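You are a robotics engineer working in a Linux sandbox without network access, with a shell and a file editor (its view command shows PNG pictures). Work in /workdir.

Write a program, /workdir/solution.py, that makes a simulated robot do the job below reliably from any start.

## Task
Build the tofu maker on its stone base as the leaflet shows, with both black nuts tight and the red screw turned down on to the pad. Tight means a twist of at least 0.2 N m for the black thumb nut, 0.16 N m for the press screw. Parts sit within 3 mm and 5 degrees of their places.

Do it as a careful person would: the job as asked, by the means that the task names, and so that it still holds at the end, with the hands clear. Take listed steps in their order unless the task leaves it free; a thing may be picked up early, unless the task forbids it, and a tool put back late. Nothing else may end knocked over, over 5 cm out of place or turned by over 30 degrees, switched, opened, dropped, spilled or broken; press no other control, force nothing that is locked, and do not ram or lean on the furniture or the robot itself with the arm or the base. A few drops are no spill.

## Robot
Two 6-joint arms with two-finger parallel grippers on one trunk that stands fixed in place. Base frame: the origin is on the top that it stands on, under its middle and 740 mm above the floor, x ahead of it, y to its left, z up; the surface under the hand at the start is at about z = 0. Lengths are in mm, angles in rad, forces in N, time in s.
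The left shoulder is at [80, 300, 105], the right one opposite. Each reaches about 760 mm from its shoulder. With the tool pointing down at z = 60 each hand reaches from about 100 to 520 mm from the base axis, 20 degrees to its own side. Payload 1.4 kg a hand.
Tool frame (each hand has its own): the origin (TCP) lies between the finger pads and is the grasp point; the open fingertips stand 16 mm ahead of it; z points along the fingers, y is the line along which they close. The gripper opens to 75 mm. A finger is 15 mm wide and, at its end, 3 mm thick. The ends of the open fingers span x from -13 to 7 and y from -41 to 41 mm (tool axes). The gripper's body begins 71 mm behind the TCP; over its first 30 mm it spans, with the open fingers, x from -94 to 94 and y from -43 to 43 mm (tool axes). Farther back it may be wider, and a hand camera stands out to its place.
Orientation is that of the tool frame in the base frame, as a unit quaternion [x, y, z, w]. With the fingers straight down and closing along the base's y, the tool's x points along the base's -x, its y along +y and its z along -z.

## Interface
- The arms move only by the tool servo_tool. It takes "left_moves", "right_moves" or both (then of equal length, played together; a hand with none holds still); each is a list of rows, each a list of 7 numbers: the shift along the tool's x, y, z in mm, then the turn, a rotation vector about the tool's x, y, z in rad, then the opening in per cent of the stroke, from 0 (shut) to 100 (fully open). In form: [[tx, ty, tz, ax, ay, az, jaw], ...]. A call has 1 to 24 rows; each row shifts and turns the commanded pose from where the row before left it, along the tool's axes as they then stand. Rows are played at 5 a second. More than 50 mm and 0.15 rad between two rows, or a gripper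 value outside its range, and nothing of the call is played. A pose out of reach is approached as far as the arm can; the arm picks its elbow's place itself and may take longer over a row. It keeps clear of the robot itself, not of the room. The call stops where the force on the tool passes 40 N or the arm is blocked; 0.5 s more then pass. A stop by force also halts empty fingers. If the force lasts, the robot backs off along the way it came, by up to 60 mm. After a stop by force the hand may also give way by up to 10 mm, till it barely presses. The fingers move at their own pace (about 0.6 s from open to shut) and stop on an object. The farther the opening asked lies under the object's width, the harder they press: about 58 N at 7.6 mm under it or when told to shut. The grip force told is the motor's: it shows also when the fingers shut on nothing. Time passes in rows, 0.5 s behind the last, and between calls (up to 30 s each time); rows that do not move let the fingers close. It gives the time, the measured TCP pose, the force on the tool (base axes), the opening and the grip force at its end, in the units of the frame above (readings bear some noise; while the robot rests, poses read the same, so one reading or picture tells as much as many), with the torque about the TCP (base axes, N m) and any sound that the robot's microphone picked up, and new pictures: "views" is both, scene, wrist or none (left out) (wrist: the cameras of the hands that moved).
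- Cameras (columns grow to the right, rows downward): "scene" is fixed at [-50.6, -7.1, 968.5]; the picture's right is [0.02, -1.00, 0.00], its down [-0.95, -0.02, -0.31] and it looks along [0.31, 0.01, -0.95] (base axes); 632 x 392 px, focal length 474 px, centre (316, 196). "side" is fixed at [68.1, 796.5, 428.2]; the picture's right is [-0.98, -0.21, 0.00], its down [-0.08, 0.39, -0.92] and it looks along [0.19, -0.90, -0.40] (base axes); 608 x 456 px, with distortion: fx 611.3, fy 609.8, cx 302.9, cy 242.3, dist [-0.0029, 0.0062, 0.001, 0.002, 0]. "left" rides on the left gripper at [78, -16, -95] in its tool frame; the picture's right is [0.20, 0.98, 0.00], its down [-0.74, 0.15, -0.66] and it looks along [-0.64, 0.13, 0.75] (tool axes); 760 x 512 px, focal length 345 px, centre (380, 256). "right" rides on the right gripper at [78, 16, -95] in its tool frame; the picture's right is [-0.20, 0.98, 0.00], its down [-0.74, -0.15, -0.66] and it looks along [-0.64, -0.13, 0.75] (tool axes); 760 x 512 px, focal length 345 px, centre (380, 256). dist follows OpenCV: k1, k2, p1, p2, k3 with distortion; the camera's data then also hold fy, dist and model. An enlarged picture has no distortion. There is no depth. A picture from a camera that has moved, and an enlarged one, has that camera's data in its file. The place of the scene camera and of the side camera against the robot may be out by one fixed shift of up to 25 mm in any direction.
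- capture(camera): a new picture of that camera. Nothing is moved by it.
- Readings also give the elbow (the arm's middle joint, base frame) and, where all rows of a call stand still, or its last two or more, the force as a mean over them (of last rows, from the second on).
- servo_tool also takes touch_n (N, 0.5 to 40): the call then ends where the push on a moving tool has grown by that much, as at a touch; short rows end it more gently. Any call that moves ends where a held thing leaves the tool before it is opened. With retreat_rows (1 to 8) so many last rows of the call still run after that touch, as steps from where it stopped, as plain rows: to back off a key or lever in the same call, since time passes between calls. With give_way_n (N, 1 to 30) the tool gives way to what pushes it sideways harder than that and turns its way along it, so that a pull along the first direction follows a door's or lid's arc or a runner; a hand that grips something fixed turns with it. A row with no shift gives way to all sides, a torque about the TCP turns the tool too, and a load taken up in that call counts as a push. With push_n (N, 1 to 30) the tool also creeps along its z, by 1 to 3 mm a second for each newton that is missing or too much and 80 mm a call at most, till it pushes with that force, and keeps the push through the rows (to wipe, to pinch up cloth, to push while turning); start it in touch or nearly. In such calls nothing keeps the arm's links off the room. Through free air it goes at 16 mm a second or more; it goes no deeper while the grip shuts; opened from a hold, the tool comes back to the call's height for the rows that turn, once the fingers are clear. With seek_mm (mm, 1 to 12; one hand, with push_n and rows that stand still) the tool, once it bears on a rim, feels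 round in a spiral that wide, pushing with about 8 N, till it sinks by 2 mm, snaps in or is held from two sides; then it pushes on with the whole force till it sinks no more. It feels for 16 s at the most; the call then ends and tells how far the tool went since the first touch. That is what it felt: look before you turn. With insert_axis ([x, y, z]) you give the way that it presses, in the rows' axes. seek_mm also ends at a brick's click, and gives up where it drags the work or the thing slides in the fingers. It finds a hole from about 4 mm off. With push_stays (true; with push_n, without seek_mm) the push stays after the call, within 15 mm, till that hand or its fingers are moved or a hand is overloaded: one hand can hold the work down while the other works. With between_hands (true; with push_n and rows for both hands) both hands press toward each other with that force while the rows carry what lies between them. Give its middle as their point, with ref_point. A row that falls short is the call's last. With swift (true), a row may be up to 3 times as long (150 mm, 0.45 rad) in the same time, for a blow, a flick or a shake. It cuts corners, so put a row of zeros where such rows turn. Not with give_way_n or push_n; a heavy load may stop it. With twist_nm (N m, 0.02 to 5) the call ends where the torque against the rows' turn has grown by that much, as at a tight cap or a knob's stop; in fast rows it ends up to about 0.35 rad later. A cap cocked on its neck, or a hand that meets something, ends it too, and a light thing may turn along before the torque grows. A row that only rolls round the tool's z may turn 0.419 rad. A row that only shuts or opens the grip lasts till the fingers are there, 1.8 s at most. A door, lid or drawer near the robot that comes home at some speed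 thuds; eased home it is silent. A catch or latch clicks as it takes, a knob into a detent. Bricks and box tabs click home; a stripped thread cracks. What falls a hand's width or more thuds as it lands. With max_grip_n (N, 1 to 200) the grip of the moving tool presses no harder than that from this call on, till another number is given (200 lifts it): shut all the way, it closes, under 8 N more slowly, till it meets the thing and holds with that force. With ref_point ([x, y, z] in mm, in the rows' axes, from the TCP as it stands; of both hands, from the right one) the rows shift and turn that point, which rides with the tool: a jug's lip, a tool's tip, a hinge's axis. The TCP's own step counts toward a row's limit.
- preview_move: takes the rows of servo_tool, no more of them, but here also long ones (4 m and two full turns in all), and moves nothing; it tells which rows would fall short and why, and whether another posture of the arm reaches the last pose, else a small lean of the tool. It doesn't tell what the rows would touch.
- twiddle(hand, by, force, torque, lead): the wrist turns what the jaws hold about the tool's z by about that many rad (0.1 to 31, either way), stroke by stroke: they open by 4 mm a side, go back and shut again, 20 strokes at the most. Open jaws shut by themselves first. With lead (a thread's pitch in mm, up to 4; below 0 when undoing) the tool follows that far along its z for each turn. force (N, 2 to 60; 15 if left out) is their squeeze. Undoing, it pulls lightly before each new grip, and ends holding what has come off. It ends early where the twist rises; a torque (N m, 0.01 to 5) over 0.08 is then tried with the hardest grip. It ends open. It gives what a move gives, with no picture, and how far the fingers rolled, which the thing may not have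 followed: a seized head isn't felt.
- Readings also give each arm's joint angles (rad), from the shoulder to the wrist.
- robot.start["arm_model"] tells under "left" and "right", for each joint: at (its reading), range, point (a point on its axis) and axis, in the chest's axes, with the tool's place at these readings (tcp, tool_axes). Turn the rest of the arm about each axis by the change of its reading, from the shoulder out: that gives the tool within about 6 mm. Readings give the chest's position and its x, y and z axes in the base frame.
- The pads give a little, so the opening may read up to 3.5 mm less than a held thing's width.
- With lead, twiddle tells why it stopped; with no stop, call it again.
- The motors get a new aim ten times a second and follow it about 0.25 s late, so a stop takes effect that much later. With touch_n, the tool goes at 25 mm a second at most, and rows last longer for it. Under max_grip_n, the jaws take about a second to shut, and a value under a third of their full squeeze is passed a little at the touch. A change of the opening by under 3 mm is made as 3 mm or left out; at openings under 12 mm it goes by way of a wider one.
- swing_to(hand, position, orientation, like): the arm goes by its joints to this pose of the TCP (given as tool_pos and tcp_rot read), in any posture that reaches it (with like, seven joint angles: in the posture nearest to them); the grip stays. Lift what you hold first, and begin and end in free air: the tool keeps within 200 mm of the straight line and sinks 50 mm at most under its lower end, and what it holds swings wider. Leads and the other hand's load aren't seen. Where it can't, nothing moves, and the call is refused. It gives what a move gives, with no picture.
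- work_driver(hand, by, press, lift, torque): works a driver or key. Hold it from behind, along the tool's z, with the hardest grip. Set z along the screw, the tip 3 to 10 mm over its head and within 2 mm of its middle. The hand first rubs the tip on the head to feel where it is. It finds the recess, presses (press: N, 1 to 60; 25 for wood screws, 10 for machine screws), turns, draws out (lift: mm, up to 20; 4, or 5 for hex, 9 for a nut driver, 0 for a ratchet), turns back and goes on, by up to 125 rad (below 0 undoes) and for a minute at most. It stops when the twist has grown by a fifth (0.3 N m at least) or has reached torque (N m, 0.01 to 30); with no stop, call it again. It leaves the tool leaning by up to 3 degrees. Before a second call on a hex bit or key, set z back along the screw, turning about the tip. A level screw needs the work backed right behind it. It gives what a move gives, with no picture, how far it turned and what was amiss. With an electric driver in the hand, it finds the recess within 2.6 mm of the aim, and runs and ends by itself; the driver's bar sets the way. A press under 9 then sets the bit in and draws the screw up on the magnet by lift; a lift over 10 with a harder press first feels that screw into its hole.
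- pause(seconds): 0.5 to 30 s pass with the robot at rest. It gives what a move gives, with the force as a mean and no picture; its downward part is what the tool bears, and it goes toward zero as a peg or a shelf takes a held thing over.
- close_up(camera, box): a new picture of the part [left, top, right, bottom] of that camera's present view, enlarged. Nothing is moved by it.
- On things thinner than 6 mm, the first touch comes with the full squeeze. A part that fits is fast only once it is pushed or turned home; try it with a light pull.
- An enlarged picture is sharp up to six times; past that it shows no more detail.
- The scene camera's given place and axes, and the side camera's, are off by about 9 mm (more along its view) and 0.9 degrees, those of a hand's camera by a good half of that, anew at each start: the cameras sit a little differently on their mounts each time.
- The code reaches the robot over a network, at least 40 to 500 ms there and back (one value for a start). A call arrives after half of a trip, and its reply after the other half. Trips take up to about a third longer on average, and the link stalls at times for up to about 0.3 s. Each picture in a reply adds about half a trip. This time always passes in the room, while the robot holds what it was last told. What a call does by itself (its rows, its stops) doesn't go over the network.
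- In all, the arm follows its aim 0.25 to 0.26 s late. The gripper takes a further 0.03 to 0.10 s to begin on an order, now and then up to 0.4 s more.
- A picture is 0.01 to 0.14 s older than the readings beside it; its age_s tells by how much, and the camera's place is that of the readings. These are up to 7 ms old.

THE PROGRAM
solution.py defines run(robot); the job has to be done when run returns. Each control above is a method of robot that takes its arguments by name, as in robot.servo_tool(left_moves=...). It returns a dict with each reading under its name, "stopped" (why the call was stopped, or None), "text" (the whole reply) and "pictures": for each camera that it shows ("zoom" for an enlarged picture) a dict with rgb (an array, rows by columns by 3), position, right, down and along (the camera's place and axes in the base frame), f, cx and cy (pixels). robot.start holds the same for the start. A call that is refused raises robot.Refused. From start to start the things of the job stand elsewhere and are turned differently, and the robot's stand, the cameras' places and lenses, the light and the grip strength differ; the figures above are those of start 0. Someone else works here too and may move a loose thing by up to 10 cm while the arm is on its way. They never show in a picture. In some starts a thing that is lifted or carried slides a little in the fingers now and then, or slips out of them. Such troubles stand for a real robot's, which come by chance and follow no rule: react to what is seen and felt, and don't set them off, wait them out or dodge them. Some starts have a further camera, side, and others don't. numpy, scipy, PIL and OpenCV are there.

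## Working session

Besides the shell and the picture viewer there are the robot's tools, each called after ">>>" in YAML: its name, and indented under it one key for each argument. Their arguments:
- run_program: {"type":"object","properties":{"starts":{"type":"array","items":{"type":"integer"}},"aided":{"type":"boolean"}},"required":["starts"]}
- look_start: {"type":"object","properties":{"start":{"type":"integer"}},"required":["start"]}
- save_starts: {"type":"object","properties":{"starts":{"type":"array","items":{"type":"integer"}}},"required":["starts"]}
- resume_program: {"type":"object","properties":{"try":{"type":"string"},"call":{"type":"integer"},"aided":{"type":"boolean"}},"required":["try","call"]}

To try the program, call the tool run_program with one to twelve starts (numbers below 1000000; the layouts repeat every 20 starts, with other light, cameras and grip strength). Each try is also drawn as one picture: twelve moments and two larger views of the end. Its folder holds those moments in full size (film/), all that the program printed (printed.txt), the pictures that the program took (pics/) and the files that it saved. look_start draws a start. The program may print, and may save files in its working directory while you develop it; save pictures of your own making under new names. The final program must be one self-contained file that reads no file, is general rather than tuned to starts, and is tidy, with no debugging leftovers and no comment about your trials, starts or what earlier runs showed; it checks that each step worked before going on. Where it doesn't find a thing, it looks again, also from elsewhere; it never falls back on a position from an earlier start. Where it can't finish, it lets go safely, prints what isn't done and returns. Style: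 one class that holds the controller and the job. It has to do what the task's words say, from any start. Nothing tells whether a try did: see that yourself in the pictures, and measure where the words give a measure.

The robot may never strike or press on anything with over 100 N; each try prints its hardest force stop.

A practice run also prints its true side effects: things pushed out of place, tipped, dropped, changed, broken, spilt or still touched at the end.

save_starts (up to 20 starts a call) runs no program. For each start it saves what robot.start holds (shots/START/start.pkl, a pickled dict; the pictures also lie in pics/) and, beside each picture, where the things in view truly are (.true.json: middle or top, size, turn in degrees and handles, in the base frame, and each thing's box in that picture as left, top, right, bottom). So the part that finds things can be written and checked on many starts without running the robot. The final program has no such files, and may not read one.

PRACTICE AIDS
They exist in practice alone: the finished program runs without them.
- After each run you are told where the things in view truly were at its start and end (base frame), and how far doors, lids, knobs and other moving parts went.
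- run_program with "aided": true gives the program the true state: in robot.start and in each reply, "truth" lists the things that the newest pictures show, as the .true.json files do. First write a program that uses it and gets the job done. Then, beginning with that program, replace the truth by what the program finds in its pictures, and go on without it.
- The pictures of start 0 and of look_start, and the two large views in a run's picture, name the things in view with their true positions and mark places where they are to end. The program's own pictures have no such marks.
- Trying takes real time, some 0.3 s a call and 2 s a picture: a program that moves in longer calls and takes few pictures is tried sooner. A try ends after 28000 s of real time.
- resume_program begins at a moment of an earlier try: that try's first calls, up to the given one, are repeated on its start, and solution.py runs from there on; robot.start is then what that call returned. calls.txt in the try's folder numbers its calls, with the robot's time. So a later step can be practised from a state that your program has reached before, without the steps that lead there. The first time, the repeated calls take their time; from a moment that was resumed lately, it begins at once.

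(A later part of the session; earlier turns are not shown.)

>>> run_program:
  starts: [60,61,62,63,64,65,66,67,68,69,70,72]
  aided: true

```text
start 60: the program ran to its end; ended at 22 s after 16 calls; force stops 0; side effects: none; picture: runs/029_start60/film.png
truly, at the start (base frame, mm): tofu maker base middle [345.0, 143.0, 88.0], turned -88.0 degrees; drain plate middle [265.0, -114.0, 6.0], turned -78.0 degrees; long mould wall middle [397.0, -263.0, 40.0], turned -8.0 degrees; short mould wall middle [409.0, -176.0, 40.0], turned -8.0 degrees; long mould wall middle [391.0, -306.0, 40.0], turned -8.0 degrees; short mould wall middle [403.0, -219.0, 40.0], turned -8.0 degrees; pressing board middle [181.0, 194.0, 20.0], turned -127.0 degrees; pressure pad middle [187.0, -120.0, 8.0], turned -113.0 degrees; cross beam middle [461.0, 176.0, 10.0], turned -91.0 degrees; black thumb nut middle [340.0, -32.0, 8.0], turned -119.0 degrees; black thumb nut middle [424.0, -75.0, 8.0], turned -83.0 degrees; press screw middle [293.0, 334.0, 41.0], turned -129.0 degrees; drying rack middle [400.0, -241.0, 10.0], turned -8.0 degrees; screw stand middle [293.0, 334.0, 16.0], turned -129.0 degrees; green leaf glass middle [305.0, 460.0, 38.0], turned -90.0 degrees; amber tea flask middle [210.0, 460.0, 33.0], turned -90.0 degrees
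truly, at the end (base frame, mm): tofu maker base middle [345.0, 143.0, 88.0], turned -88.0 degrees; drain plate middle [265.0, -114.0, 6.0], turned -78.0 degrees; long mould wall middle [397.0, -263.0, 40.0], turned -8.0 degrees; short mould wall middle [409.0, -176.0, 40.0], turned -8.0 degrees; long mould wall middle [391.0, -306.0, 40.0], turned -8.0 degrees; short mould wall middle [403.0, -219.0, 40.0], turned -8.0 degrees; pressing board middle [181.0, 194.0, 20.0], turned -127.0 degrees; pressure pad middle [187.0, -120.0, 8.0], turned -113.0 degrees; cross beam middle [461.0, 176.0, 10.0], turned -91.0 degrees; black thumb nut middle [340.0, -32.0, 8.0], turned -119.0 degrees; black thumb nut middle [424.0, -75.0, 8.0], turned -83.0 degrees; press screw middle [293.0, 334.0, 41.0], turned -129.0 degrees; screw stand middle [293.0, 334.0, 16.0], turned -129.0 degrees; green leaf glass middle [305.0, 460.0, 38.0], turned -90.0 degrees; amber tea flask middle [210.0, 460.0, 33.0], turned -90.0 degrees; drying rack middle [400.0, -241.0, 10.0], turned -8.0 degrees
no hand can get a view of a place; trying again
no hand can get a view of a place; trying again
no hand can get a view of a place; giving up
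Not done (too many mishaps): plate, long wall, long wall, short wall, short wall, board, pad, beam, nut, nut, screw.

start 61: the program ran to its end; ended at 23 s after 16 calls; force stops 0; side effects: none; picture: runs/029_start61/film.png
truly, at the start (base frame, mm): tofu maker base middle [331.0, 126.0, 88.0], turned -90.0 degrees; drain plate middle [260.0, -80.0, 6.0], turned -102.0 degrees; long mould wall middle [324.0, -277.0, 40.0], turned -2.0 degrees; short mould wall middle [327.0, -189.0, 40.0], turned -2.0 degrees; long mould wall middle [323.0, -321.0, 40.0], turned -2.0 degrees; short mould wall middle [325.0, -233.0, 40.0], turned -2.0 degrees; pressing board middle [185.0, 210.0, 20.0], turned -74.0 degrees; pressure pad middle [181.0, -17.0, 8.0], turned -82.0 degrees; cross beam middle [449.0, 133.0, 10.0], turned -89.0 degrees; black thumb nut middle [405.0, -52.0, 8.0], turned -109.0 degrees; black thumb nut middle [456.0, -91.0, 8.0], turned -97.0 degrees; press screw middle [365.0, 339.0, 41.0], turned -98.0 degrees; screw stand middle [365.0, 339.0, 16.0], turned -98.0 degrees; drying rack middle [325.0, -255.0, 10.0], turned -2.0 degrees; green leaf glass middle [305.0, 460.0, 38.0], turned -90.0 degrees; amber tea flask middle [210.0, 460.0, 33.0], turned -90.0 degrees
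truly, at the end (base frame, mm): tofu maker base middle [331.0, 126.0, 88.0], turned -90.0 degrees; drain plate middle [260.0, -80.0, 6.0], turned -102.0 degrees; long mould wall middle [324.0, -277.0, 40.0], turned -2.0 degrees; short mould wall middle [327.0, -189.0, 40.0], turned -2.0 degrees; long mould wall middle [323.0, -321.0, 40.0], turned -2.0 degrees; short mould wall middle [325.0, -233.0, 40.0], turned -2.0 degrees; pressing board middle [185.0, 210.0, 20.0], turned -74.0 degrees; pressure pad middle [181.0, -17.0, 8.0], turned -82.0 degrees; cross beam middle [449.0, 133.0, 10.0], turned -89.0 degrees; black thumb nut middle [405.0, -52.0, 8.0], turned -109.0 degrees; black thumb nut middle [456.0, -91.0, 8.0], turned -97.0 degrees; press screw middle [365.0, 339.0, 41.0], turned -98.0 degrees; green leaf glass middle [305.0, 460.0, 38.0], turned -90.0 degrees; screw stand middle [365.0, 339.0, 16.0], turned -98.0 degrees; amber tea flask middle [210.0, 460.0, 33.0], turned -90.0 degrees; drying rack middle [325.0, -255.0, 10.0], turned -2.0 degrees
no hand can get a view of a place; trying again
no hand can get a view of a place; trying again
no hand can get a view of a place; giving up
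Not done (too many mishaps): plate, long wall, long wall, short wall, short wall, board, pad, beam, nut, nut, screw.

start 62: the program ran to its end; ended at 255 s after 107 calls; force stops 0; side effects: none; picture: runs/029_start62/film.png
truly, at the start (base frame, mm): tofu maker base middle [334.0, 134.0, 88.0], turned -97.0 degrees; drain plate middle [248.0, -87.0, 6.0], turned -92.0 degrees; long mould wall middle [237.0, -268.0, 40.0], turned -7.0 degrees; short mould wall middle [249.0, -181.0, 40.0], turned -7.0 degrees; long mould wall middle [232.0, -311.0, 40.0], turned -7.0 degrees; short mould wall middle [243.0, -224.0, 40.0], turned -7.0 degrees; pressing board middle [161.0, 127.0, 20.0], turned -105.0 degrees; pressure pad middle [147.0, -17.0, 8.0], turned -107.0 degrees; cross beam middle [447.0, 130.0, 10.0], turned -90.0 degrees; black thumb nut middle [425.0, -68.0, 8.0], turned -66.0 degrees; black thumb nut middle [312.0, -48.0, 8.0], turned -81.0 degrees; press screw middle [354.0, 335.0, 41.0], turned -100.0 degrees; screw stand middle [354.0, 335.0, 16.0], turned -100.0 degrees; drying rack middle [240.0, -246.0, 10.0], turned -7.0 degrees; green leaf glass middle [305.0, 460.0, 38.0], turned -90.0 degrees; amber tea flask middle [210.0, 460.0, 33.0], turned -90.0 degrees
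truly, at the end (base frame, mm): tofu maker base middle [334.0, 134.0, 88.0], turned -97.0 degrees; drain plate middle [335.0, 134.0, 38.0], turned -97.0 degrees; long mould wall middle [297.0, 138.0, 62.0], turned 83.0 degrees; short mould wall middle [249.0, -181.0, 40.0], turned -8.0 degrees; long mould wall middle [231.0, -312.0, 40.0], turned -8.0 degrees; short mould wall middle [243.0, -224.0, 40.0], turned -8.0 degrees; pressing board middle [161.0, 127.0, 20.0], turned -105.0 degrees; pressure pad middle [147.0, -17.0, 8.0], turned -107.0 degrees; cross beam middle [447.0, 130.0, 10.0], turned -90.0 degrees; black thumb nut middle [425.0, -68.0, 8.0], turned -66.0 degrees; black thumb nut middle [312.0, -48.0, 8.0], turned -81.0 degrees; press screw middle [354.0, 335.0, 41.0], turned -100.0 degrees; green leaf glass middle [305.0, 460.0, 38.0], turned -90.0 degrees; screw stand middle [354.0, 335.0, 16.0], turned -100.0 degrees; amber tea flask middle [210.0, 460.0, 33.0], turned -90.0 degrees; drying rack middle [240.0, -246.0, 10.0], turned -8.0 degrees
the plate is not seen where it was; trying again
no hand can get at the long wall; trying again
no hand can get at the long wall; trying again
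no hand can get at the long wall; trying again
no hand can get at the long wall; trying again
no hand can get at the long wall; trying again
no hand can get at the long wall; trying again
no hand can get at the long wall; trying again
no hand can get at the long wall; giving up
Not done (too many mishaps): long wall, short wall, short wall, board, pad, beam, nut, nut, screw.

start 63: the program ran to its end; ended at 272 s after 126 calls; force stops 0; side effects: none; picture: runs/029_start63/film.png
truly, at the start (base frame, mm): tofu maker base middle [333.0, 131.0, 88.0], turned -97.0 degrees; drain plate middle [301.0, -75.0, 6.0], turned -85.0 degrees; long mould wall middle [254.0, -268.0, 40.0], turned -15.0 degrees; short mould wall middle [277.0, -183.0, 40.0], turned -15.0 degrees; long mould wall middle [242.0, -310.0, 40.0], turned -15.0 degrees; short mould wall middle [265.0, -226.0, 40.0], turned -15.0 degrees; pressing board middle [178.0, 110.0, 20.0], turned -113.0 degrees; pressure pad middle [210.0, -69.0, 8.0], turned -61.0 degrees; cross beam middle [457.0, 112.0, 10.0], turned -94.0 degrees; black thumb nut middle [437.0, -67.0, 8.0], turned -83.0 degrees; black thumb nut middle [374.0, -72.0, 8.0], turned -103.0 degrees; press screw middle [292.0, 353.0, 41.0], turned -67.0 degrees; screw stand middle [292.0, 353.0, 16.0], turned -67.0 degrees; drying rack middle [259.0, -247.0, 10.0], turned -15.0 degrees; green leaf glass middle [305.0, 460.0, 38.0], turned -90.0 degrees; amber tea flask middle [210.0, 460.0, 33.0], turned -90.0 degrees
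truly, at the end (base frame, mm): tofu maker base middle [333.0, 131.0, 88.0], turned -97.0 degrees; drain plate middle [333.0, 131.0, 38.0], turned -97.0 degrees; long mould wall middle [296.0, 135.0, 62.0], turned 83.0 degrees; short mould wall middle [276.0, -183.0, 40.0], turned -14.0 degrees; long mould wall middle [268.0, -283.0, 26.0], turned -22.0 degrees; short mould wall middle [265.0, -226.0, 40.0], turned -15.0 degrees; pressing board middle [178.0, 110.0, 20.0], turned -113.0 degrees; pressure pad middle [210.0, -69.0, 8.0], turned -61.0 degrees; cross beam middle [457.0, 112.0, 10.0], turned -94.0 degrees; black thumb nut middle [437.0, -67.0, 8.0], turned -83.0 degrees; black thumb nut middle [374.0, -72.0, 8.0], turned -103.0 degrees; press screw middle [292.0, 353.0, 41.0], turned -67.0 degrees; screw stand middle [292.0, 353.0, 16.0], turned -67.0 degrees; green leaf glass middle [305.0, 460.0, 38.0], turned -90.0 degrees; amber tea flask middle [210.0, 460.0, 33.0], turned -90.0 degrees; drying rack middle [259.0, -247.0, 10.0], turned -15.0 degrees
the long wall slipped out of the right hand; trying again
the long wall is not seen where it was; trying again
the long wall is not seen where it was; trying again
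the long wall is not seen where it was; trying again
the long wall is not seen where it was; trying again
the long wall is not seen where it was; trying again
the long wall is not seen where it was; trying again
the long wall is not seen where it was; giving up
Not done (too many mishaps): long wall, short wall, short wall, board, pad, beam, nut, nut, screw.

start 64: the program ran to its end; ended at 1454 s after 582 calls; force stops 0; side effects: none; picture: runs/029_start64/film.png
truly, at the start (base frame, mm): tofu maker base middle [341.0, 132.0, 88.0], turned -89.0 degrees; drain plate middle [271.0, -80.0, 6.0], turned -90.0 degrees; long mould wall middle [234.0, -258.0, 40.0], turned 0.0 degrees; short mould wall middle [234.0, -170.0, 40.0], turned 0.0 degrees; long mould wall middle [234.0, -302.0, 40.0], turned 0.0 degrees; short mould wall middle [234.0, -214.0, 40.0], turned 0.0 degrees; pressing board middle [169.0, 125.0, 20.0], turned -80.0 degrees; pressure pad middle [180.0, -81.0, 8.0], turned -117.0 degrees; cross beam middle [447.0, 130.0, 10.0], turned -90.0 degrees; black thumb nut middle [427.0, -30.0, 8.0], turned -98.0 degrees; black thumb nut middle [422.0, -100.0, 8.0], turned -70.0 degrees; press screw middle [176.0, 264.0, 41.0], turned -110.0 degrees; drying rack middle [234.0, -236.0, 10.0], turned 0.0 degrees; green leaf glass middle [305.0, 460.0, 38.0], turned -90.0 degrees; screw stand middle [176.0, 264.0, 16.0], turned -110.0 degrees; amber tea flask middle [210.0, 460.0, 33.0], turned -90.0 degrees
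truly, at the end (base frame, mm): tofu maker base middle [341.0, 132.0, 88.0], turned -89.0 degrees; drain plate middle [340.0, 132.0, 38.0], turned -89.0 degrees; long mould wall middle [303.0, 132.0, 62.0], turned -89.0 degrees; short mould wall middle [340.0, 193.0, 62.0], turned -180.0 degrees; long mould wall middle [378.0, 132.0, 62.0], turned 91.0 degrees; short mould wall middle [342.0, 71.0, 62.0], turned -180.0 degrees; pressing board middle [342.0, 132.0, 100.0], turned -89.0 degrees; pressure pad middle [342.0, 132.0, 120.0], turned -132.0 degrees; cross beam middle [340.0, 131.0, 152.0], turned -89.0 degrees; black thumb nut middle [339.0, 240.0, 170.0], turned -107.0 degrees; black thumb nut middle [343.0, 24.0, 170.0], turned -47.0 degrees; press screw middle [340.0, 131.0, 163.0], turned -136.0 degrees; green leaf glass middle [305.0, 460.0, 38.0], turned -90.0 degrees; amber tea flask middle [210.0, 460.0, 33.0], turned -90.0 degrees; screw stand middle [176.0, 266.0, 16.0], turned -110.0 degrees; drying rack middle [234.0, -236.0, 10.0], turned 0.0 degrees
The tofu maker is built.

start 65: the program ran to its end; ended at 1572 s after 611 calls; force stops 0; side effects: none; picture: runs/029_start65/film.png
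truly, at the start (base frame, mm): tofu maker base middle [329.0, 131.0, 88.0], turned -95.0 degrees; drain plate middle [216.0, -99.0, 6.0], turned -104.0 degrees; long mould wall middle [395.0, -271.0, 40.0], turned 4.0 degrees; short mould wall middle [390.0, -183.0, 40.0], turned 4.0 degrees; long mould wall middle [398.0, -315.0, 40.0], turned 4.0 degrees; short mould wall middle [393.0, -227.0, 40.0], turned 4.0 degrees; pressing board middle [164.0, 146.0, 20.0], turned -62.0 degrees; pressure pad middle [133.0, -47.0, 8.0], turned -73.0 degrees; cross beam middle [452.0, 125.0, 10.0], turned -91.0 degrees; black thumb nut middle [414.0, -57.0, 8.0], turned -60.0 degrees; black thumb nut middle [332.0, -41.0, 8.0], turned -61.0 degrees; press screw middle [223.0, 342.0, 41.0], turned -123.0 degrees; drying rack middle [394.0, -249.0, 10.0], turned 4.0 degrees; screw stand middle [223.0, 342.0, 16.0], turned -123.0 degrees; green leaf glass middle [305.0, 460.0, 38.0], turned -90.0 degrees; amber tea flask middle [210.0, 460.0, 33.0], turned -90.0 degrees
truly, at the end (base frame, mm): tofu maker base middle [329.0, 131.0, 88.0], turned -95.0 degrees; drain plate middle [328.0, 131.0, 38.0], turned -95.0 degrees; long mould wall middle [291.0, 134.0, 62.0], turned 85.0 degrees; short mould wall middle [333.0, 192.0, 62.0], turned 175.0 degrees; long mould wall middle [365.0, 128.0, 62.0], turned -95.0 degrees; short mould wall middle [324.0, 70.0, 62.0], turned 175.0 degrees; pressing board middle [328.0, 131.0, 100.0], turned -95.0 degrees; pressure pad middle [328.0, 131.0, 120.0], turned -83.0 degrees; cross beam middle [329.0, 132.0, 152.0], turned -95.0 degrees; black thumb nut middle [320.0, 23.0, 170.0], turned -60.0 degrees; black thumb nut middle [338.0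, 239.0, 170.0], turned 125.0 degrees; press screw middle [329.0, 132.0, 163.0], turned -168.0 degrees; green leaf glass middle [305.0, 460.0, 38.0], turned -90.0 degrees; screw stand middle [219.0, 341.0, 16.0], turned -123.0 degrees; amber tea flask middle [210.0, 460.0, 33.0], turned -90.0 degrees; drying rack middle [394.0, -249.0, 10.0], turned 4.0 degrees
the long wall is not seen where it was; trying again
the fingers do not get down round the nut; trying again
The tofu maker is built.

start 66: the program ran to its end; ended at 2151 s after 840 calls; force stops 0; side effects: none; picture: runs/029_start66/film.png
truly, at the start (base frame, mm): tofu maker base middle [339.0, 141.0, 88.0], turned -94.0 degrees; drain plate middle [293.0, -84.0, 6.0], turned -87.0 degrees; long mould wall middle [243.0, -269.0, 40.0], turned -13.0 degrees; short mould wall middle [262.0, -183.0, 40.0], turned -13.0 degrees; long mould wall middle [233.0, -312.0, 40.0], turned -13.0 degrees; short mould wall middle [253.0, -226.0, 40.0], turned -13.0 degrees; pressing board middle [191.0, 89.0, 20.0], turned -114.0 degrees; pressure pad middle [172.0, -58.0, 8.0], turned -62.0 degrees; cross beam middle [460.0, 119.0, 10.0], turned -88.0 degrees; black thumb nut middle [377.0, -52.0, 8.0], turned -106.0 degrees; black thumb nut middle [430.0, -124.0, 8.0], turned -107.0 degrees; press screw middle [176.0, 263.0, 41.0], turned -60.0 degrees; drying rack middle [248.0, -247.0, 10.0], turned -13.0 degrees; green leaf glass middle [305.0, 460.0, 38.0], turned -90.0 degrees; screw stand middle [176.0, 263.0, 16.0], turned -60.0 degrees; amber tea flask middle [210.0, 460.0, 33.0], turned -90.0 degrees
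truly, at the end (base frame, mm): tofu maker base middle [339.0, 141.0, 88.0], turned -94.0 degrees; drain plate middle [339.0, 142.0, 38.0], turned -93.0 degrees; long mould wall middle [246.0, 147.0, 21.0], turned -94.0 degrees; short mould wall middle [340.0, 202.0, 62.0], turned 177.0 degrees; long mould wall middle [441.0, 135.0, 6.0], turned 85.0 degrees; short mould wall middle [333.0, 79.0, 62.0], turned 178.0 degrees; pressing board middle [337.0, 140.0, 100.0], turned 86.0 degrees; pressure pad middle [337.0, 139.0, 120.0], turned -82.0 degrees; cross beam middle [339.0, 141.0, 152.0], turned -94.0 degrees; black thumb nut middle [346.0, 249.0, 170.0], turned -86.0 degrees; black thumb nut middle [332.0, 33.0, 170.0], turned -72.0 degrees; press screw middle [339.0, 141.0, 163.0], turned -54.0 degrees; green leaf glass middle [305.0, 460.0, 38.0], turned -90.0 degrees; screw stand middle [176.0, 261.0, 16.0], turned -60.0 degrees; drying rack middle [247.0, -248.0, 10.0], turned -13.0 degrees; pale upper shelf middle [270.0, 552.0, 7.0], turned 0.0 degrees
the long wall does not sit in its place; trying again
the long wall does not sit in its place; trying again
the short wall is not seen where it was; trying again
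the short wall is not seen where it was; trying again
the short wall does not sit in its place; trying again
no hand can get at the short wall; trying again
no hand can get at the short wall; trying again
the board does not sit in its place; trying again
the board does not sit in its place; trying again
the screw is not down on its seat; trying again
The tofu maker is built.

start 67: the program ran to its end; ended at 24 s after 16 calls; force stops 0; side effects: none; picture: runs/029_start67/film.png
truly, at the start (base frame, mm): tofu maker base middle [332.0, 128.0, 88.0], turned -93.0 degrees; drain plate middle [212.0, -36.0, 6.0], turned -87.0 degrees; long mould wall middle [333.0, -264.0, 40.0], turned 14.0 degrees; short mould wall middle [312.0, -179.0, 40.0], turned 14.0 degrees; long mould wall middle [344.0, -307.0, 40.0], turned 14.0 degrees; short mould wall middle [323.0, -222.0, 40.0], turned 14.0 degrees; pressing board middle [180.0, 185.0, 20.0], turned -84.0 degrees; pressure pad middle [118.0, 33.0, 8.0], turned -74.0 degrees; cross beam middle [444.0, 194.0, 10.0], turned -94.0 degrees; black thumb nut middle [451.0, -52.0, 8.0], turned -78.0 degrees; black thumb nut middle [339.0, -42.0, 8.0], turned -101.0 degrees; press screw middle [362.0, 341.0, 41.0], turned -102.0 degrees; screw stand middle [362.0, 341.0, 16.0], turned -102.0 degrees; drying rack middle [328.0, -243.0, 10.0], turned 14.0 degrees; green leaf glass middle [305.0, 460.0, 38.0], turned -90.0 degrees; tofu maker leaflet middle [595.0, -125.0, 133.0], turned -89.0 degrees
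truly, at the end (base frame, mm): tofu maker base middle [332.0, 128.0, 88.0], turned -93.0 degrees; drain plate middle [212.0, -36.0, 6.0], turned -87.0 degrees; long mould wall middle [333.0, -264.0, 40.0], turned 14.0 degrees; short mould wall middle [312.0, -179.0, 40.0], turned 14.0 degrees; long mould wall middle [344.0, -307.0, 40.0], turned 14.0 degrees; short mould wall middle [323.0, -222.0, 40.0], turned 14.0 degrees; pressing board middle [180.0, 185.0, 20.0], turned -84.0 degrees; pressure pad middle [118.0, 33.0, 8.0], turned -74.0 degrees; cross beam middle [444.0, 194.0, 10.0], turned -94.0 degrees; black thumb nut middle [451.0, -52.0, 8.0], turned -78.0 degrees; black thumb nut middle [339.0, -42.0, 8.0], turned -101.0 degrees; press screw middle [362.0, 341.0, 41.0], turned -102.0 degrees; green leaf glass middle [305.0, 460.0, 38.0], turned -90.0 degrees; screw stand middle [362.0, 341.0, 16.0], turned -102.0 degrees; amber tea flask middle [210.0, 460.0, 33.0], turned -90.0 degrees; drying rack middle [328.0, -243.0, 10.0], turned 14.0 degrees
no hand can get a view of a place; trying again
no hand can get a view of a place; trying again
no hand can get a view of a place; giving up
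Not done (too many mishaps): plate, long wall, long wall, short wall, short wall, board, pad, beam, nut, nut, screw.

start 68: the program ran to its end; ended at 26 s after 16 calls; force stops 0; side effects: none; picture: runs/029_start68/film.png
truly, at the start (base frame, mm): tofu maker base middle [332.0, 145.0, 88.0], turned -97.0 degrees; drain plate middle [187.0, -85.0, 6.0], turned -72.0 degrees; long mould wall middle [367.0, -253.0, 40.0], turned 3.0 degrees; short mould wall middle [363.0, -165.0, 40.0], turned 3.0 degrees; long mould wall middle [369.0, -297.0, 40.0], turned 3.0 degrees; short mould wall middle [365.0, -209.0, 40.0], turned 3.0 degrees; pressing board middle [194.0, 75.0, 20.0], turned -100.0 degrees; pressure pad middle [90.0, 27.0, 8.0], turned -67.0 degrees; cross beam middle [447.0, 130.0, 10.0], turned -90.0 degrees; black thumb nut middle [321.0, -47.0, 8.0], turned -72.0 degrees; black thumb nut middle [380.0, -84.0, 8.0], turned -56.0 degrees; press screw middle [402.0, 341.0, 41.0], turned -83.0 degrees; screw stand middle [402.0, 341.0, 16.0], turned -83.0 degrees; drying rack middle [366.0, -231.0, 10.0], turned 3.0 degrees; green leaf glass middle [305.0, 460.0, 38.0], turned -90.0 degrees; amber tea flask middle [210.0, 460.0, 33.0], turned -90.0 degrees
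truly, at the end (base frame, mm): tofu maker base middle [332.0, 145.0, 88.0], turned -97.0 degrees; drain plate middle [187.0, -85.0, 6.0], turned -72.0 degrees; long mould wall middle [367.0, -253.0, 40.0], turned 3.0 degrees; short mould wall middle [363.0, -165.0, 40.0], turned 3.0 degrees; long mould wall middle [369.0, -297.0, 40.0], turned 3.0 degrees; short mould wall middle [365.0, -209.0, 40.0], turned 3.0 degrees; pressing board middle [194.0, 75.0, 20.0], turned -100.0 degrees; pressure pad middle [90.0, 27.0, 8.0], turned -67.0 degrees; cross beam middle [447.0, 130.0, 10.0], turned -90.0 degrees; black thumb nut middle [321.0, -47.0, 8.0], turned -72.0 degrees; black thumb nut middle [380.0, -84.0, 8.0], turned -56.0 degrees; press screw middle [402.0, 341.0, 41.0], turned -83.0 degrees; green leaf glass middle [305.0, 460.0, 38.0], turned -90.0 degrees; amber tea flask middle [210.0, 460.0, 33.0], turned -90.0 degrees; screw stand middle [402.0, 341.0, 16.0], turned -83.0 degrees; drying rack middle [366.0, -231.0, 10.0], turned 3.0 degrees
no hand can get a view of a place; trying again
no hand can get a view of a place; trying again
no hand can get a view of a place; giving up
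Not done (too many mishaps): plate, long wall, long wall, short wall, short wall, board, pad, beam, nut, nut, screw.

start 69: the program ran to its end; ended at 23 s after 16 calls; force stops 0; side effects: none; picture: runs/029_start69/film.png
truly, at the start (base frame, mm): tofu maker base middle [338.0, 152.0, 88.0], turned -92.0 degrees; drain plate middle [282.0, -81.0, 6.0], turned -93.0 degrees; long mould wall middle [239.0, -274.0, 40.0], turned -2.0 degrees; short mould wall middle [242.0, -186.0, 40.0], turned -2.0 degrees; long mould wall middle [237.0, -318.0, 40.0], turned -2.0 degrees; short mould wall middle [241.0, -230.0, 40.0], turned -2.0 degrees; pressing board middle [181.0, 135.0, 20.0], turned -115.0 degrees; pressure pad middle [214.0, -44.0, 8.0], turned -57.0 degrees; cross beam middle [450.0, 112.0, 10.0], turned -91.0 degrees; black thumb nut middle [420.0, -72.0, 8.0], turned -83.0 degrees; black thumb nut middle [359.0, -55.0, 8.0], turned -69.0 degrees; press screw middle [292.0, 348.0, 41.0], turned -118.0 degrees; screw stand middle [292.0, 348.0, 16.0], turned -118.0 degrees; drying rack middle [240.0, -252.0, 10.0], turned -2.0 degrees; green leaf glass middle [305.0, 460.0, 38.0], turned -90.0 degrees; amber tea flask middle [210.0, 460.0, 33.0], turned -90.0 degrees
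truly, at the end (base frame, mm): tofu maker base middle [338.0, 152.0, 88.0], turned -92.0 degrees; drain plate middle [282.0, -81.0, 6.0], turned -93.0 degrees; long mould wall middle [239.0, -274.0, 40.0], turned -2.0 degrees; short mould wall middle [242.0, -186.0, 40.0], turned -2.0 degrees; long mould wall middle [237.0, -318.0, 40.0], turned -2.0 degrees; short mould wall middle [241.0, -230.0, 40.0], turned -2.0 degrees; pressing board middle [181.0, 135.0, 20.0], turned -115.0 degrees; pressure pad middle [214.0, -44.0, 8.0], turned -57.0 degrees; cross beam middle [450.0, 112.0, 10.0], turned -91.0 degrees; black thumb nut middle [420.0, -72.0, 8.0], turned -83.0 degrees; black thumb nut middle [359.0, -55.0, 8.0], turned -69.0 degrees; press screw middle [292.0, 348.0, 41.0], turned -118.0 degrees; screw stand middle [292.0, 348.0, 16.0], turned -118.0 degrees; green leaf glass middle [305.0, 460.0, 38.0], turned -90.0 degrees; amber tea flask middle [210.0, 460.0, 33.0], turned -90.0 degrees; drying rack middle [240.0, -252.0, 10.0], turned -2.0 degrees
no hand can get a view of a place; trying again
no hand can get a view of a place; trying again
no hand can get a view of a place; giving up
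Not done (too many mishaps): plate, long wall, long wall, short wall, short wall, board, pad, beam, nut, nut, screw.

start 70: the program ran to its end; ended at 26 s after 16 calls; force stops 0; side effects: none; picture: runs/029_start70/film.png
truly, at the start (base frame, mm): tofu maker base middle [349.0, 130.0, 88.0], turned -90.0 degrees; drain plate middle [224.0, -18.0, 6.0], turned -90.0 degrees; long mould wall middle [316.0, -269.0, 40.0], turned 5.0 degrees; short mould wall middle [307.0, -182.0, 40.0], turned 5.0 degrees; long mould wall middle [320.0, -313.0, 40.0], turned 5.0 degrees; short mould wall middle [311.0, -226.0, 40.0], turned 5.0 degrees; pressing board middle [216.0, 187.0, 20.0], turned -84.0 degrees; pressure pad middle [160.0, -8.0, 8.0], turned -70.0 degrees; cross beam middle [447.0, 130.0, 10.0], turned -90.0 degrees; black thumb nut middle [439.0, -38.0, 8.0], turned -86.0 degrees; black thumb nut middle [293.0, -69.0, 8.0], turned -81.0 degrees; press screw middle [329.0, 346.0, 41.0], turned -76.0 degrees; screw stand middle [329.0, 346.0, 16.0], turned -76.0 degrees; drying rack middle [313.0, -248.0, 10.0], turned 5.0 degrees; green leaf glass middle [305.0, 460.0, 38.0], turned -90.0 degrees; amber tea flask middle [210.0, 460.0, 33.0], turned -90.0 degrees
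truly, at the end (base frame, mm): tofu maker base middle [349.0, 130.0, 88.0], turned -90.0 degrees; drain plate middle [224.0, -18.0, 6.0], turned -90.0 degrees; long mould wall middle [316.0, -269.0, 40.0], turned 5.0 degrees; short mould wall middle [307.0, -182.0, 40.0], turned 5.0 degrees; long mould wall middle [320.0, -313.0, 40.0], turned 5.0 degrees; short mould wall middle [311.0, -226.0, 40.0], turned 5.0 degrees; pressing board middle [216.0, 187.0, 20.0], turned -84.0 degrees; pressure pad middle [160.0, -8.0, 8.0], turned -70.0 degrees; cross beam middle [447.0, 130.0, 10.0], turned -90.0 degrees; black thumb nut middle [439.0, -38.0, 8.0], turned -86.0 degrees; black thumb nut middle [293.0, -69.0, 8.0], turned -81.0 degrees; press screw middle [329.0, 346.0, 41.0], turned -76.0 degrees; screw stand middle [329.0, 346.0, 16.0], turned -76.0 degrees; green leaf glass middle [305.0, 460.0, 38.0], turned -90.0 degrees; amber tea flask middle [210.0, 460.0, 33.0], turned -90.0 degrees; drying rack middle [313.0, -248.0, 10.0], turned 5.0 degrees
no hand can get a view of a place; trying again
no hand can get a view of a place; trying again
no hand can get a view of a place; giving up
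Not done (too many mishaps): plate, long wall, long wall, short wall, short wall, board, pad, beam, nut, nut, screw.

start 72: the program ran to its end; ended at 1485 s after 572 calls; force stops 0; side effects: none; picture: runs/029_start72/film.png
truly, at the start (base frame, mm): tofu maker base middle [336.0, 150.0, 88.0], turned -93.0 degrees; drain plate middle [280.0, -64.0, 6.0], turned -93.0 degrees; long mould wall middle [276.0, -262.0, 40.0], turned 4.0 degrees; short mould wall middle [270.0, -174.0, 40.0], turned 4.0 degrees; long mould wall middle [278.0, -306.0, 40.0], turned 4.0 degrees; short mould wall middle [273.0, -218.0, 40.0], turned 4.0 degrees; pressing board middle [189.0, 175.0, 20.0], turned -103.0 degrees; pressure pad middle [202.0, -107.0, 8.0], turned -92.0 degrees; cross beam middle [447.0, 130.0, 10.0], turned -90.0 degrees; black thumb nut middle [363.0, -57.0, 8.0], turned -64.0 degrees; black thumb nut middle [411.0, -91.0, 8.0], turned -90.0 degrees; press screw middle [164.0, 298.0, 41.0], turned -93.0 degrees; drying rack middle [274.0, -240.0, 10.0], turned 4.0 degrees; green leaf glass middle [305.0, 460.0, 38.0], turned -90.0 degrees; screw stand middle [164.0, 298.0, 16.0], turned -93.0 degrees; tofu maker leaflet middle [577.0, -75.0, 133.0], turned -90.0 degrees
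truly, at the end (base frame, mm): tofu maker base middle [336.0, 150.0, 88.0], turned -93.0 degrees; drain plate middle [337.0, 150.0, 38.0], turned -94.0 degrees; long mould wall middle [299.0, 153.0, 62.0], turned 86.0 degrees; short mould wall middle [340.0, 212.0, 62.0], turned 177.0 degrees; long mould wall middle [373.0, 149.0, 62.0], turned -94.0 degrees; short mould wall middle [332.0, 90.0, 62.0], turned 176.0 degrees; pressing board middle [337.0, 152.0, 100.0], turned -93.0 degrees; pressure pad middle [336.0, 153.0, 120.0], turned -117.0 degrees; cross beam middle [336.0, 150.0, 152.0], turned -93.0 degrees; black thumb nut middle [343.0, 258.0, 170.0], turned -30.0 degrees; black thumb nut middle [330.0, 43.0, 170.0], turned -66.0 degrees; press screw middle [336.0, 150.0, 163.0], turned -96.0 degrees; green leaf glass middle [305.0, 460.0, 38.0], turned -90.0 degrees; amber tea flask middle [210.0, 460.0, 33.0], turned -90.0 degrees; drying rack middle [274.0, -240.0, 10.0], turned 4.0 degrees; screw stand middle [164.0, 294.0, 16.0], turned -93.0 degrees
the short wall is not seen where it was; trying again
the fingers do not get down round the nut; trying again
The tofu maker is built.
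```

```bash
cd /workdir/runs; grep -E "INSTALL|TROUBLE|INSPECT|SET|PICK|ferry|hold |END|SLID" 029_start66/log.txt | cut -c1-200 | head -90
```

```text
INSTALL plate call 10 t 28.6 cpu 13
ferry right [250. -60.] 90 14.8
PICK right plate [292.9 -83.7   0.1]
hold plate 8.3 [ 0.  0. 20.] 0 75.0
PICK left plate [250.2 -59.8   0.4]
INSPECT plate 0.86 121 [ 0.1 -0.5 -0.4  0.2  0.5 -0.2] [0.86]
SET plate [-0.4 -0.3  0.7 -0.   0.4 -0.1]
INSTALL long wall call 53 t 131.5 cpu 30
ferry right [170. -20.] 0 8.6
PICK right long wall [ 243.1 -268.4   10.1]
hold long wall 2.0 [ 0.  0. 53.] 10 30
PICK left long wall [170.1 -20.3  -0.6]
INSPECT long wall 0.70 81 [-0.2  1.   0.8  0.5 -0.6  0.3] [0.7]
SET long wall [ 0.3  1.   1.7  0.3 -1.   0.2]
INSTALL long wall call 90 t 226.1 cpu 50
ferry right [170. -20.] 0 9.6
PICK right long wall [ 234.1 -312.    10.4]
hold long wall 3.0 [ 0.  0. 53.] 10 30
PICK left long wall [170.5 -20.5  -0.1]
INSPECT long wall 0.77 79 [-1.   0.4 -0.1  0.6 -0.2  0.9] [0.77]
SET long wall [-2.3  0.8  3.   0.8 -0.9  0.2]
TROUBLE 145 the long wall does not sit in its place
INSTALL long wall call 145 t 356.1 cpu 69
hold long wall 7.9 [ 0.  0. 53.] 10 30
PICK left long wall [375.7 140.1  34.7]
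INSPECT long wall 0.78 79 [-0.9  0.2  1.3  0.2 -0.7  0.8] [0.78]
SET long wall [-2.5  0.8  2.7  0.7 -1.   0.4]
TROUBLE 164 the long wall does not sit in its place
INSTALL long wall call 164 t 397.8 cpu 74
hold long wall 7.7 [ 0.  0. 53.] 10 30
PICK left long wall [375.8 140.2  34.5]
INSPECT long wall 0.79 81 [-1.1  0.3  0.3  0.4 -0.5  0.8] [0.79]
SET long wall [-1.9  0.6  2.3  0.7 -0.7  0.8]
INSTALL short wall call 183 t 439.5 cpu 80
ferry right [230. -60.] 90 10.2
PICK right short wall [ 264.2 -182.3   10.3]
hold short wall 4.3 [-10.   0.  58.] 30 30
PICK left short wall [232.2 -57.4  -2.4]
TROUBLE 205 the short wall is not seen where it was
INSTALL short wall call 205 t 497.2 cpu 89
INSPECT short wall 0.78 89 [-1.6 -0.5  0.  -0.3  1.3 -0.1] [0.78]
hold short wall 3.9 [-10.   0.  58.] 30 30
PICK left short wall [229.9 -61.    0.5]
INSPECT short wall 0.83 71 [-2.1  1.1 -0.8  0.3 -0.2  0.5] [0.83]
SET short wall [-1.9  0.3  0.8  0.2 -0.2  0.5]
INSTALL short wall call 270 t 629.2 cpu 103
INSPECT beam 0.75 115 [ 9.5 -0.2  0.5  0.2 -0.  -3.8] [0.26, 0.75]
ferry right [230. -60.] 90 9.6
PICK right short wall [ 253.8 -225.6   10.5]
hold short wall 3.8 [-10.   0.  58.] 30 30
PICK left short wall [232.1 -55.4   3.1]
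TROUBLE 295 the short wall is not seen where it was
INSTALL short wall call 295 t 697.4 cpu 115
INSPECT board 0.55 101 [-9.1 -2.6 -3.7  0.9  6.1 10. ] [0.54, 0.55]
INSPECT short wall 0.77 84 [-1.8 -2.9 -3.  -3.4  1.8 -0.7] [0.77]
hold short wall 3.8 [-10.   0.  58.] 30 30
PICK left short wall [230.7 -59.6  -0.3]
INSPECT short wall 0.80 48 [ 0.  -0.1 -0.8 -0.1  0.1 -0.1] [0.8]
SET short wall [ 2.  -1.3 -0.9 -0.3 -0.4  0.1]
TROUBLE 329 the short wall does not sit in its place
INSTALL short wall call 329 t 774.0 cpu 130
TROUBLE 329 no hand can get at the short wall
INSTALL short wall call 329 t 774.0 cpu 130
INSPECT short wall 0.79 46 [ 0.2 -0.1 -0.1 -0.1 -0.1  0.1] [0.79]
TROUBLE 330 no hand can get at the short wall
INSTALL short wall call 330 t 777.3 cpu 132
INSPECT short wall 0.78 45 [ 0.  -0.1 -0.1 -0.1 -0.1 -0. ] [0.78]
hold short wall 16.6 [-10.   0.  58.] 30 21
PICK left short wall [340.3  78.9  30.3]
INSPECT short wall 0.79 63 [-1.1  0.1 -1.5 -0.   0.2  0.2] [0.79]
SET short wall [-0.6  0.4  0.3 -0.  -0.1  0.6]
INSTALL board call 360 t 841.1 cpu 146
hold board 2.9 [ 0.  0. 32.] 0 40
PICK left board [183.5  87.4  -3.5]
  #366 held board 0.72 op 21.2 grip 54.8 [-0.2 -0.1 -3.5 -1.  -0.6 -0.1] (3 1 -1 tilt4) SLID
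INSPECT board 0.63 88 [-1.1 -1.3  1.9 -0.9  1.2 -0.5] [0.63, 0.63]
SET board [-2.3 -0.4  1.9 -0.8  1.  -0.6]
TROUBLE 382 the board does not sit in its place
INSTALL board call 382 t 899.2 cpu 159
hold board 8.1 [ 0.  0. 32.] 10 40
PICK left board [337.8 141.1  82. ]
INSPECT board 0.61 94 [-2.5 -0.   0.8 -0.3  2.2 -0.2] [0.58, 0.61]
SET board [-3.1  0.1  3.4 -0.1  2.2 -0.2]
TROUBLE 413 the board does not sit in its place
INSTALL board call 413 t 964.7 cpu 170
hold board 9.4 [ 0.  0. 32.] 10 40
PICK left board [336.6 141.9  83.4]
INSPECT board 0.56 81 [-1.8 -1.2  0.9 -1.   1.5 -0.6] [0.56, 0.56]
SET board [-1.1 -1.7  2.1 -0.9  1.4 -0.5]
INSTALL pad call 431 t 1005.1 cpu 179
```

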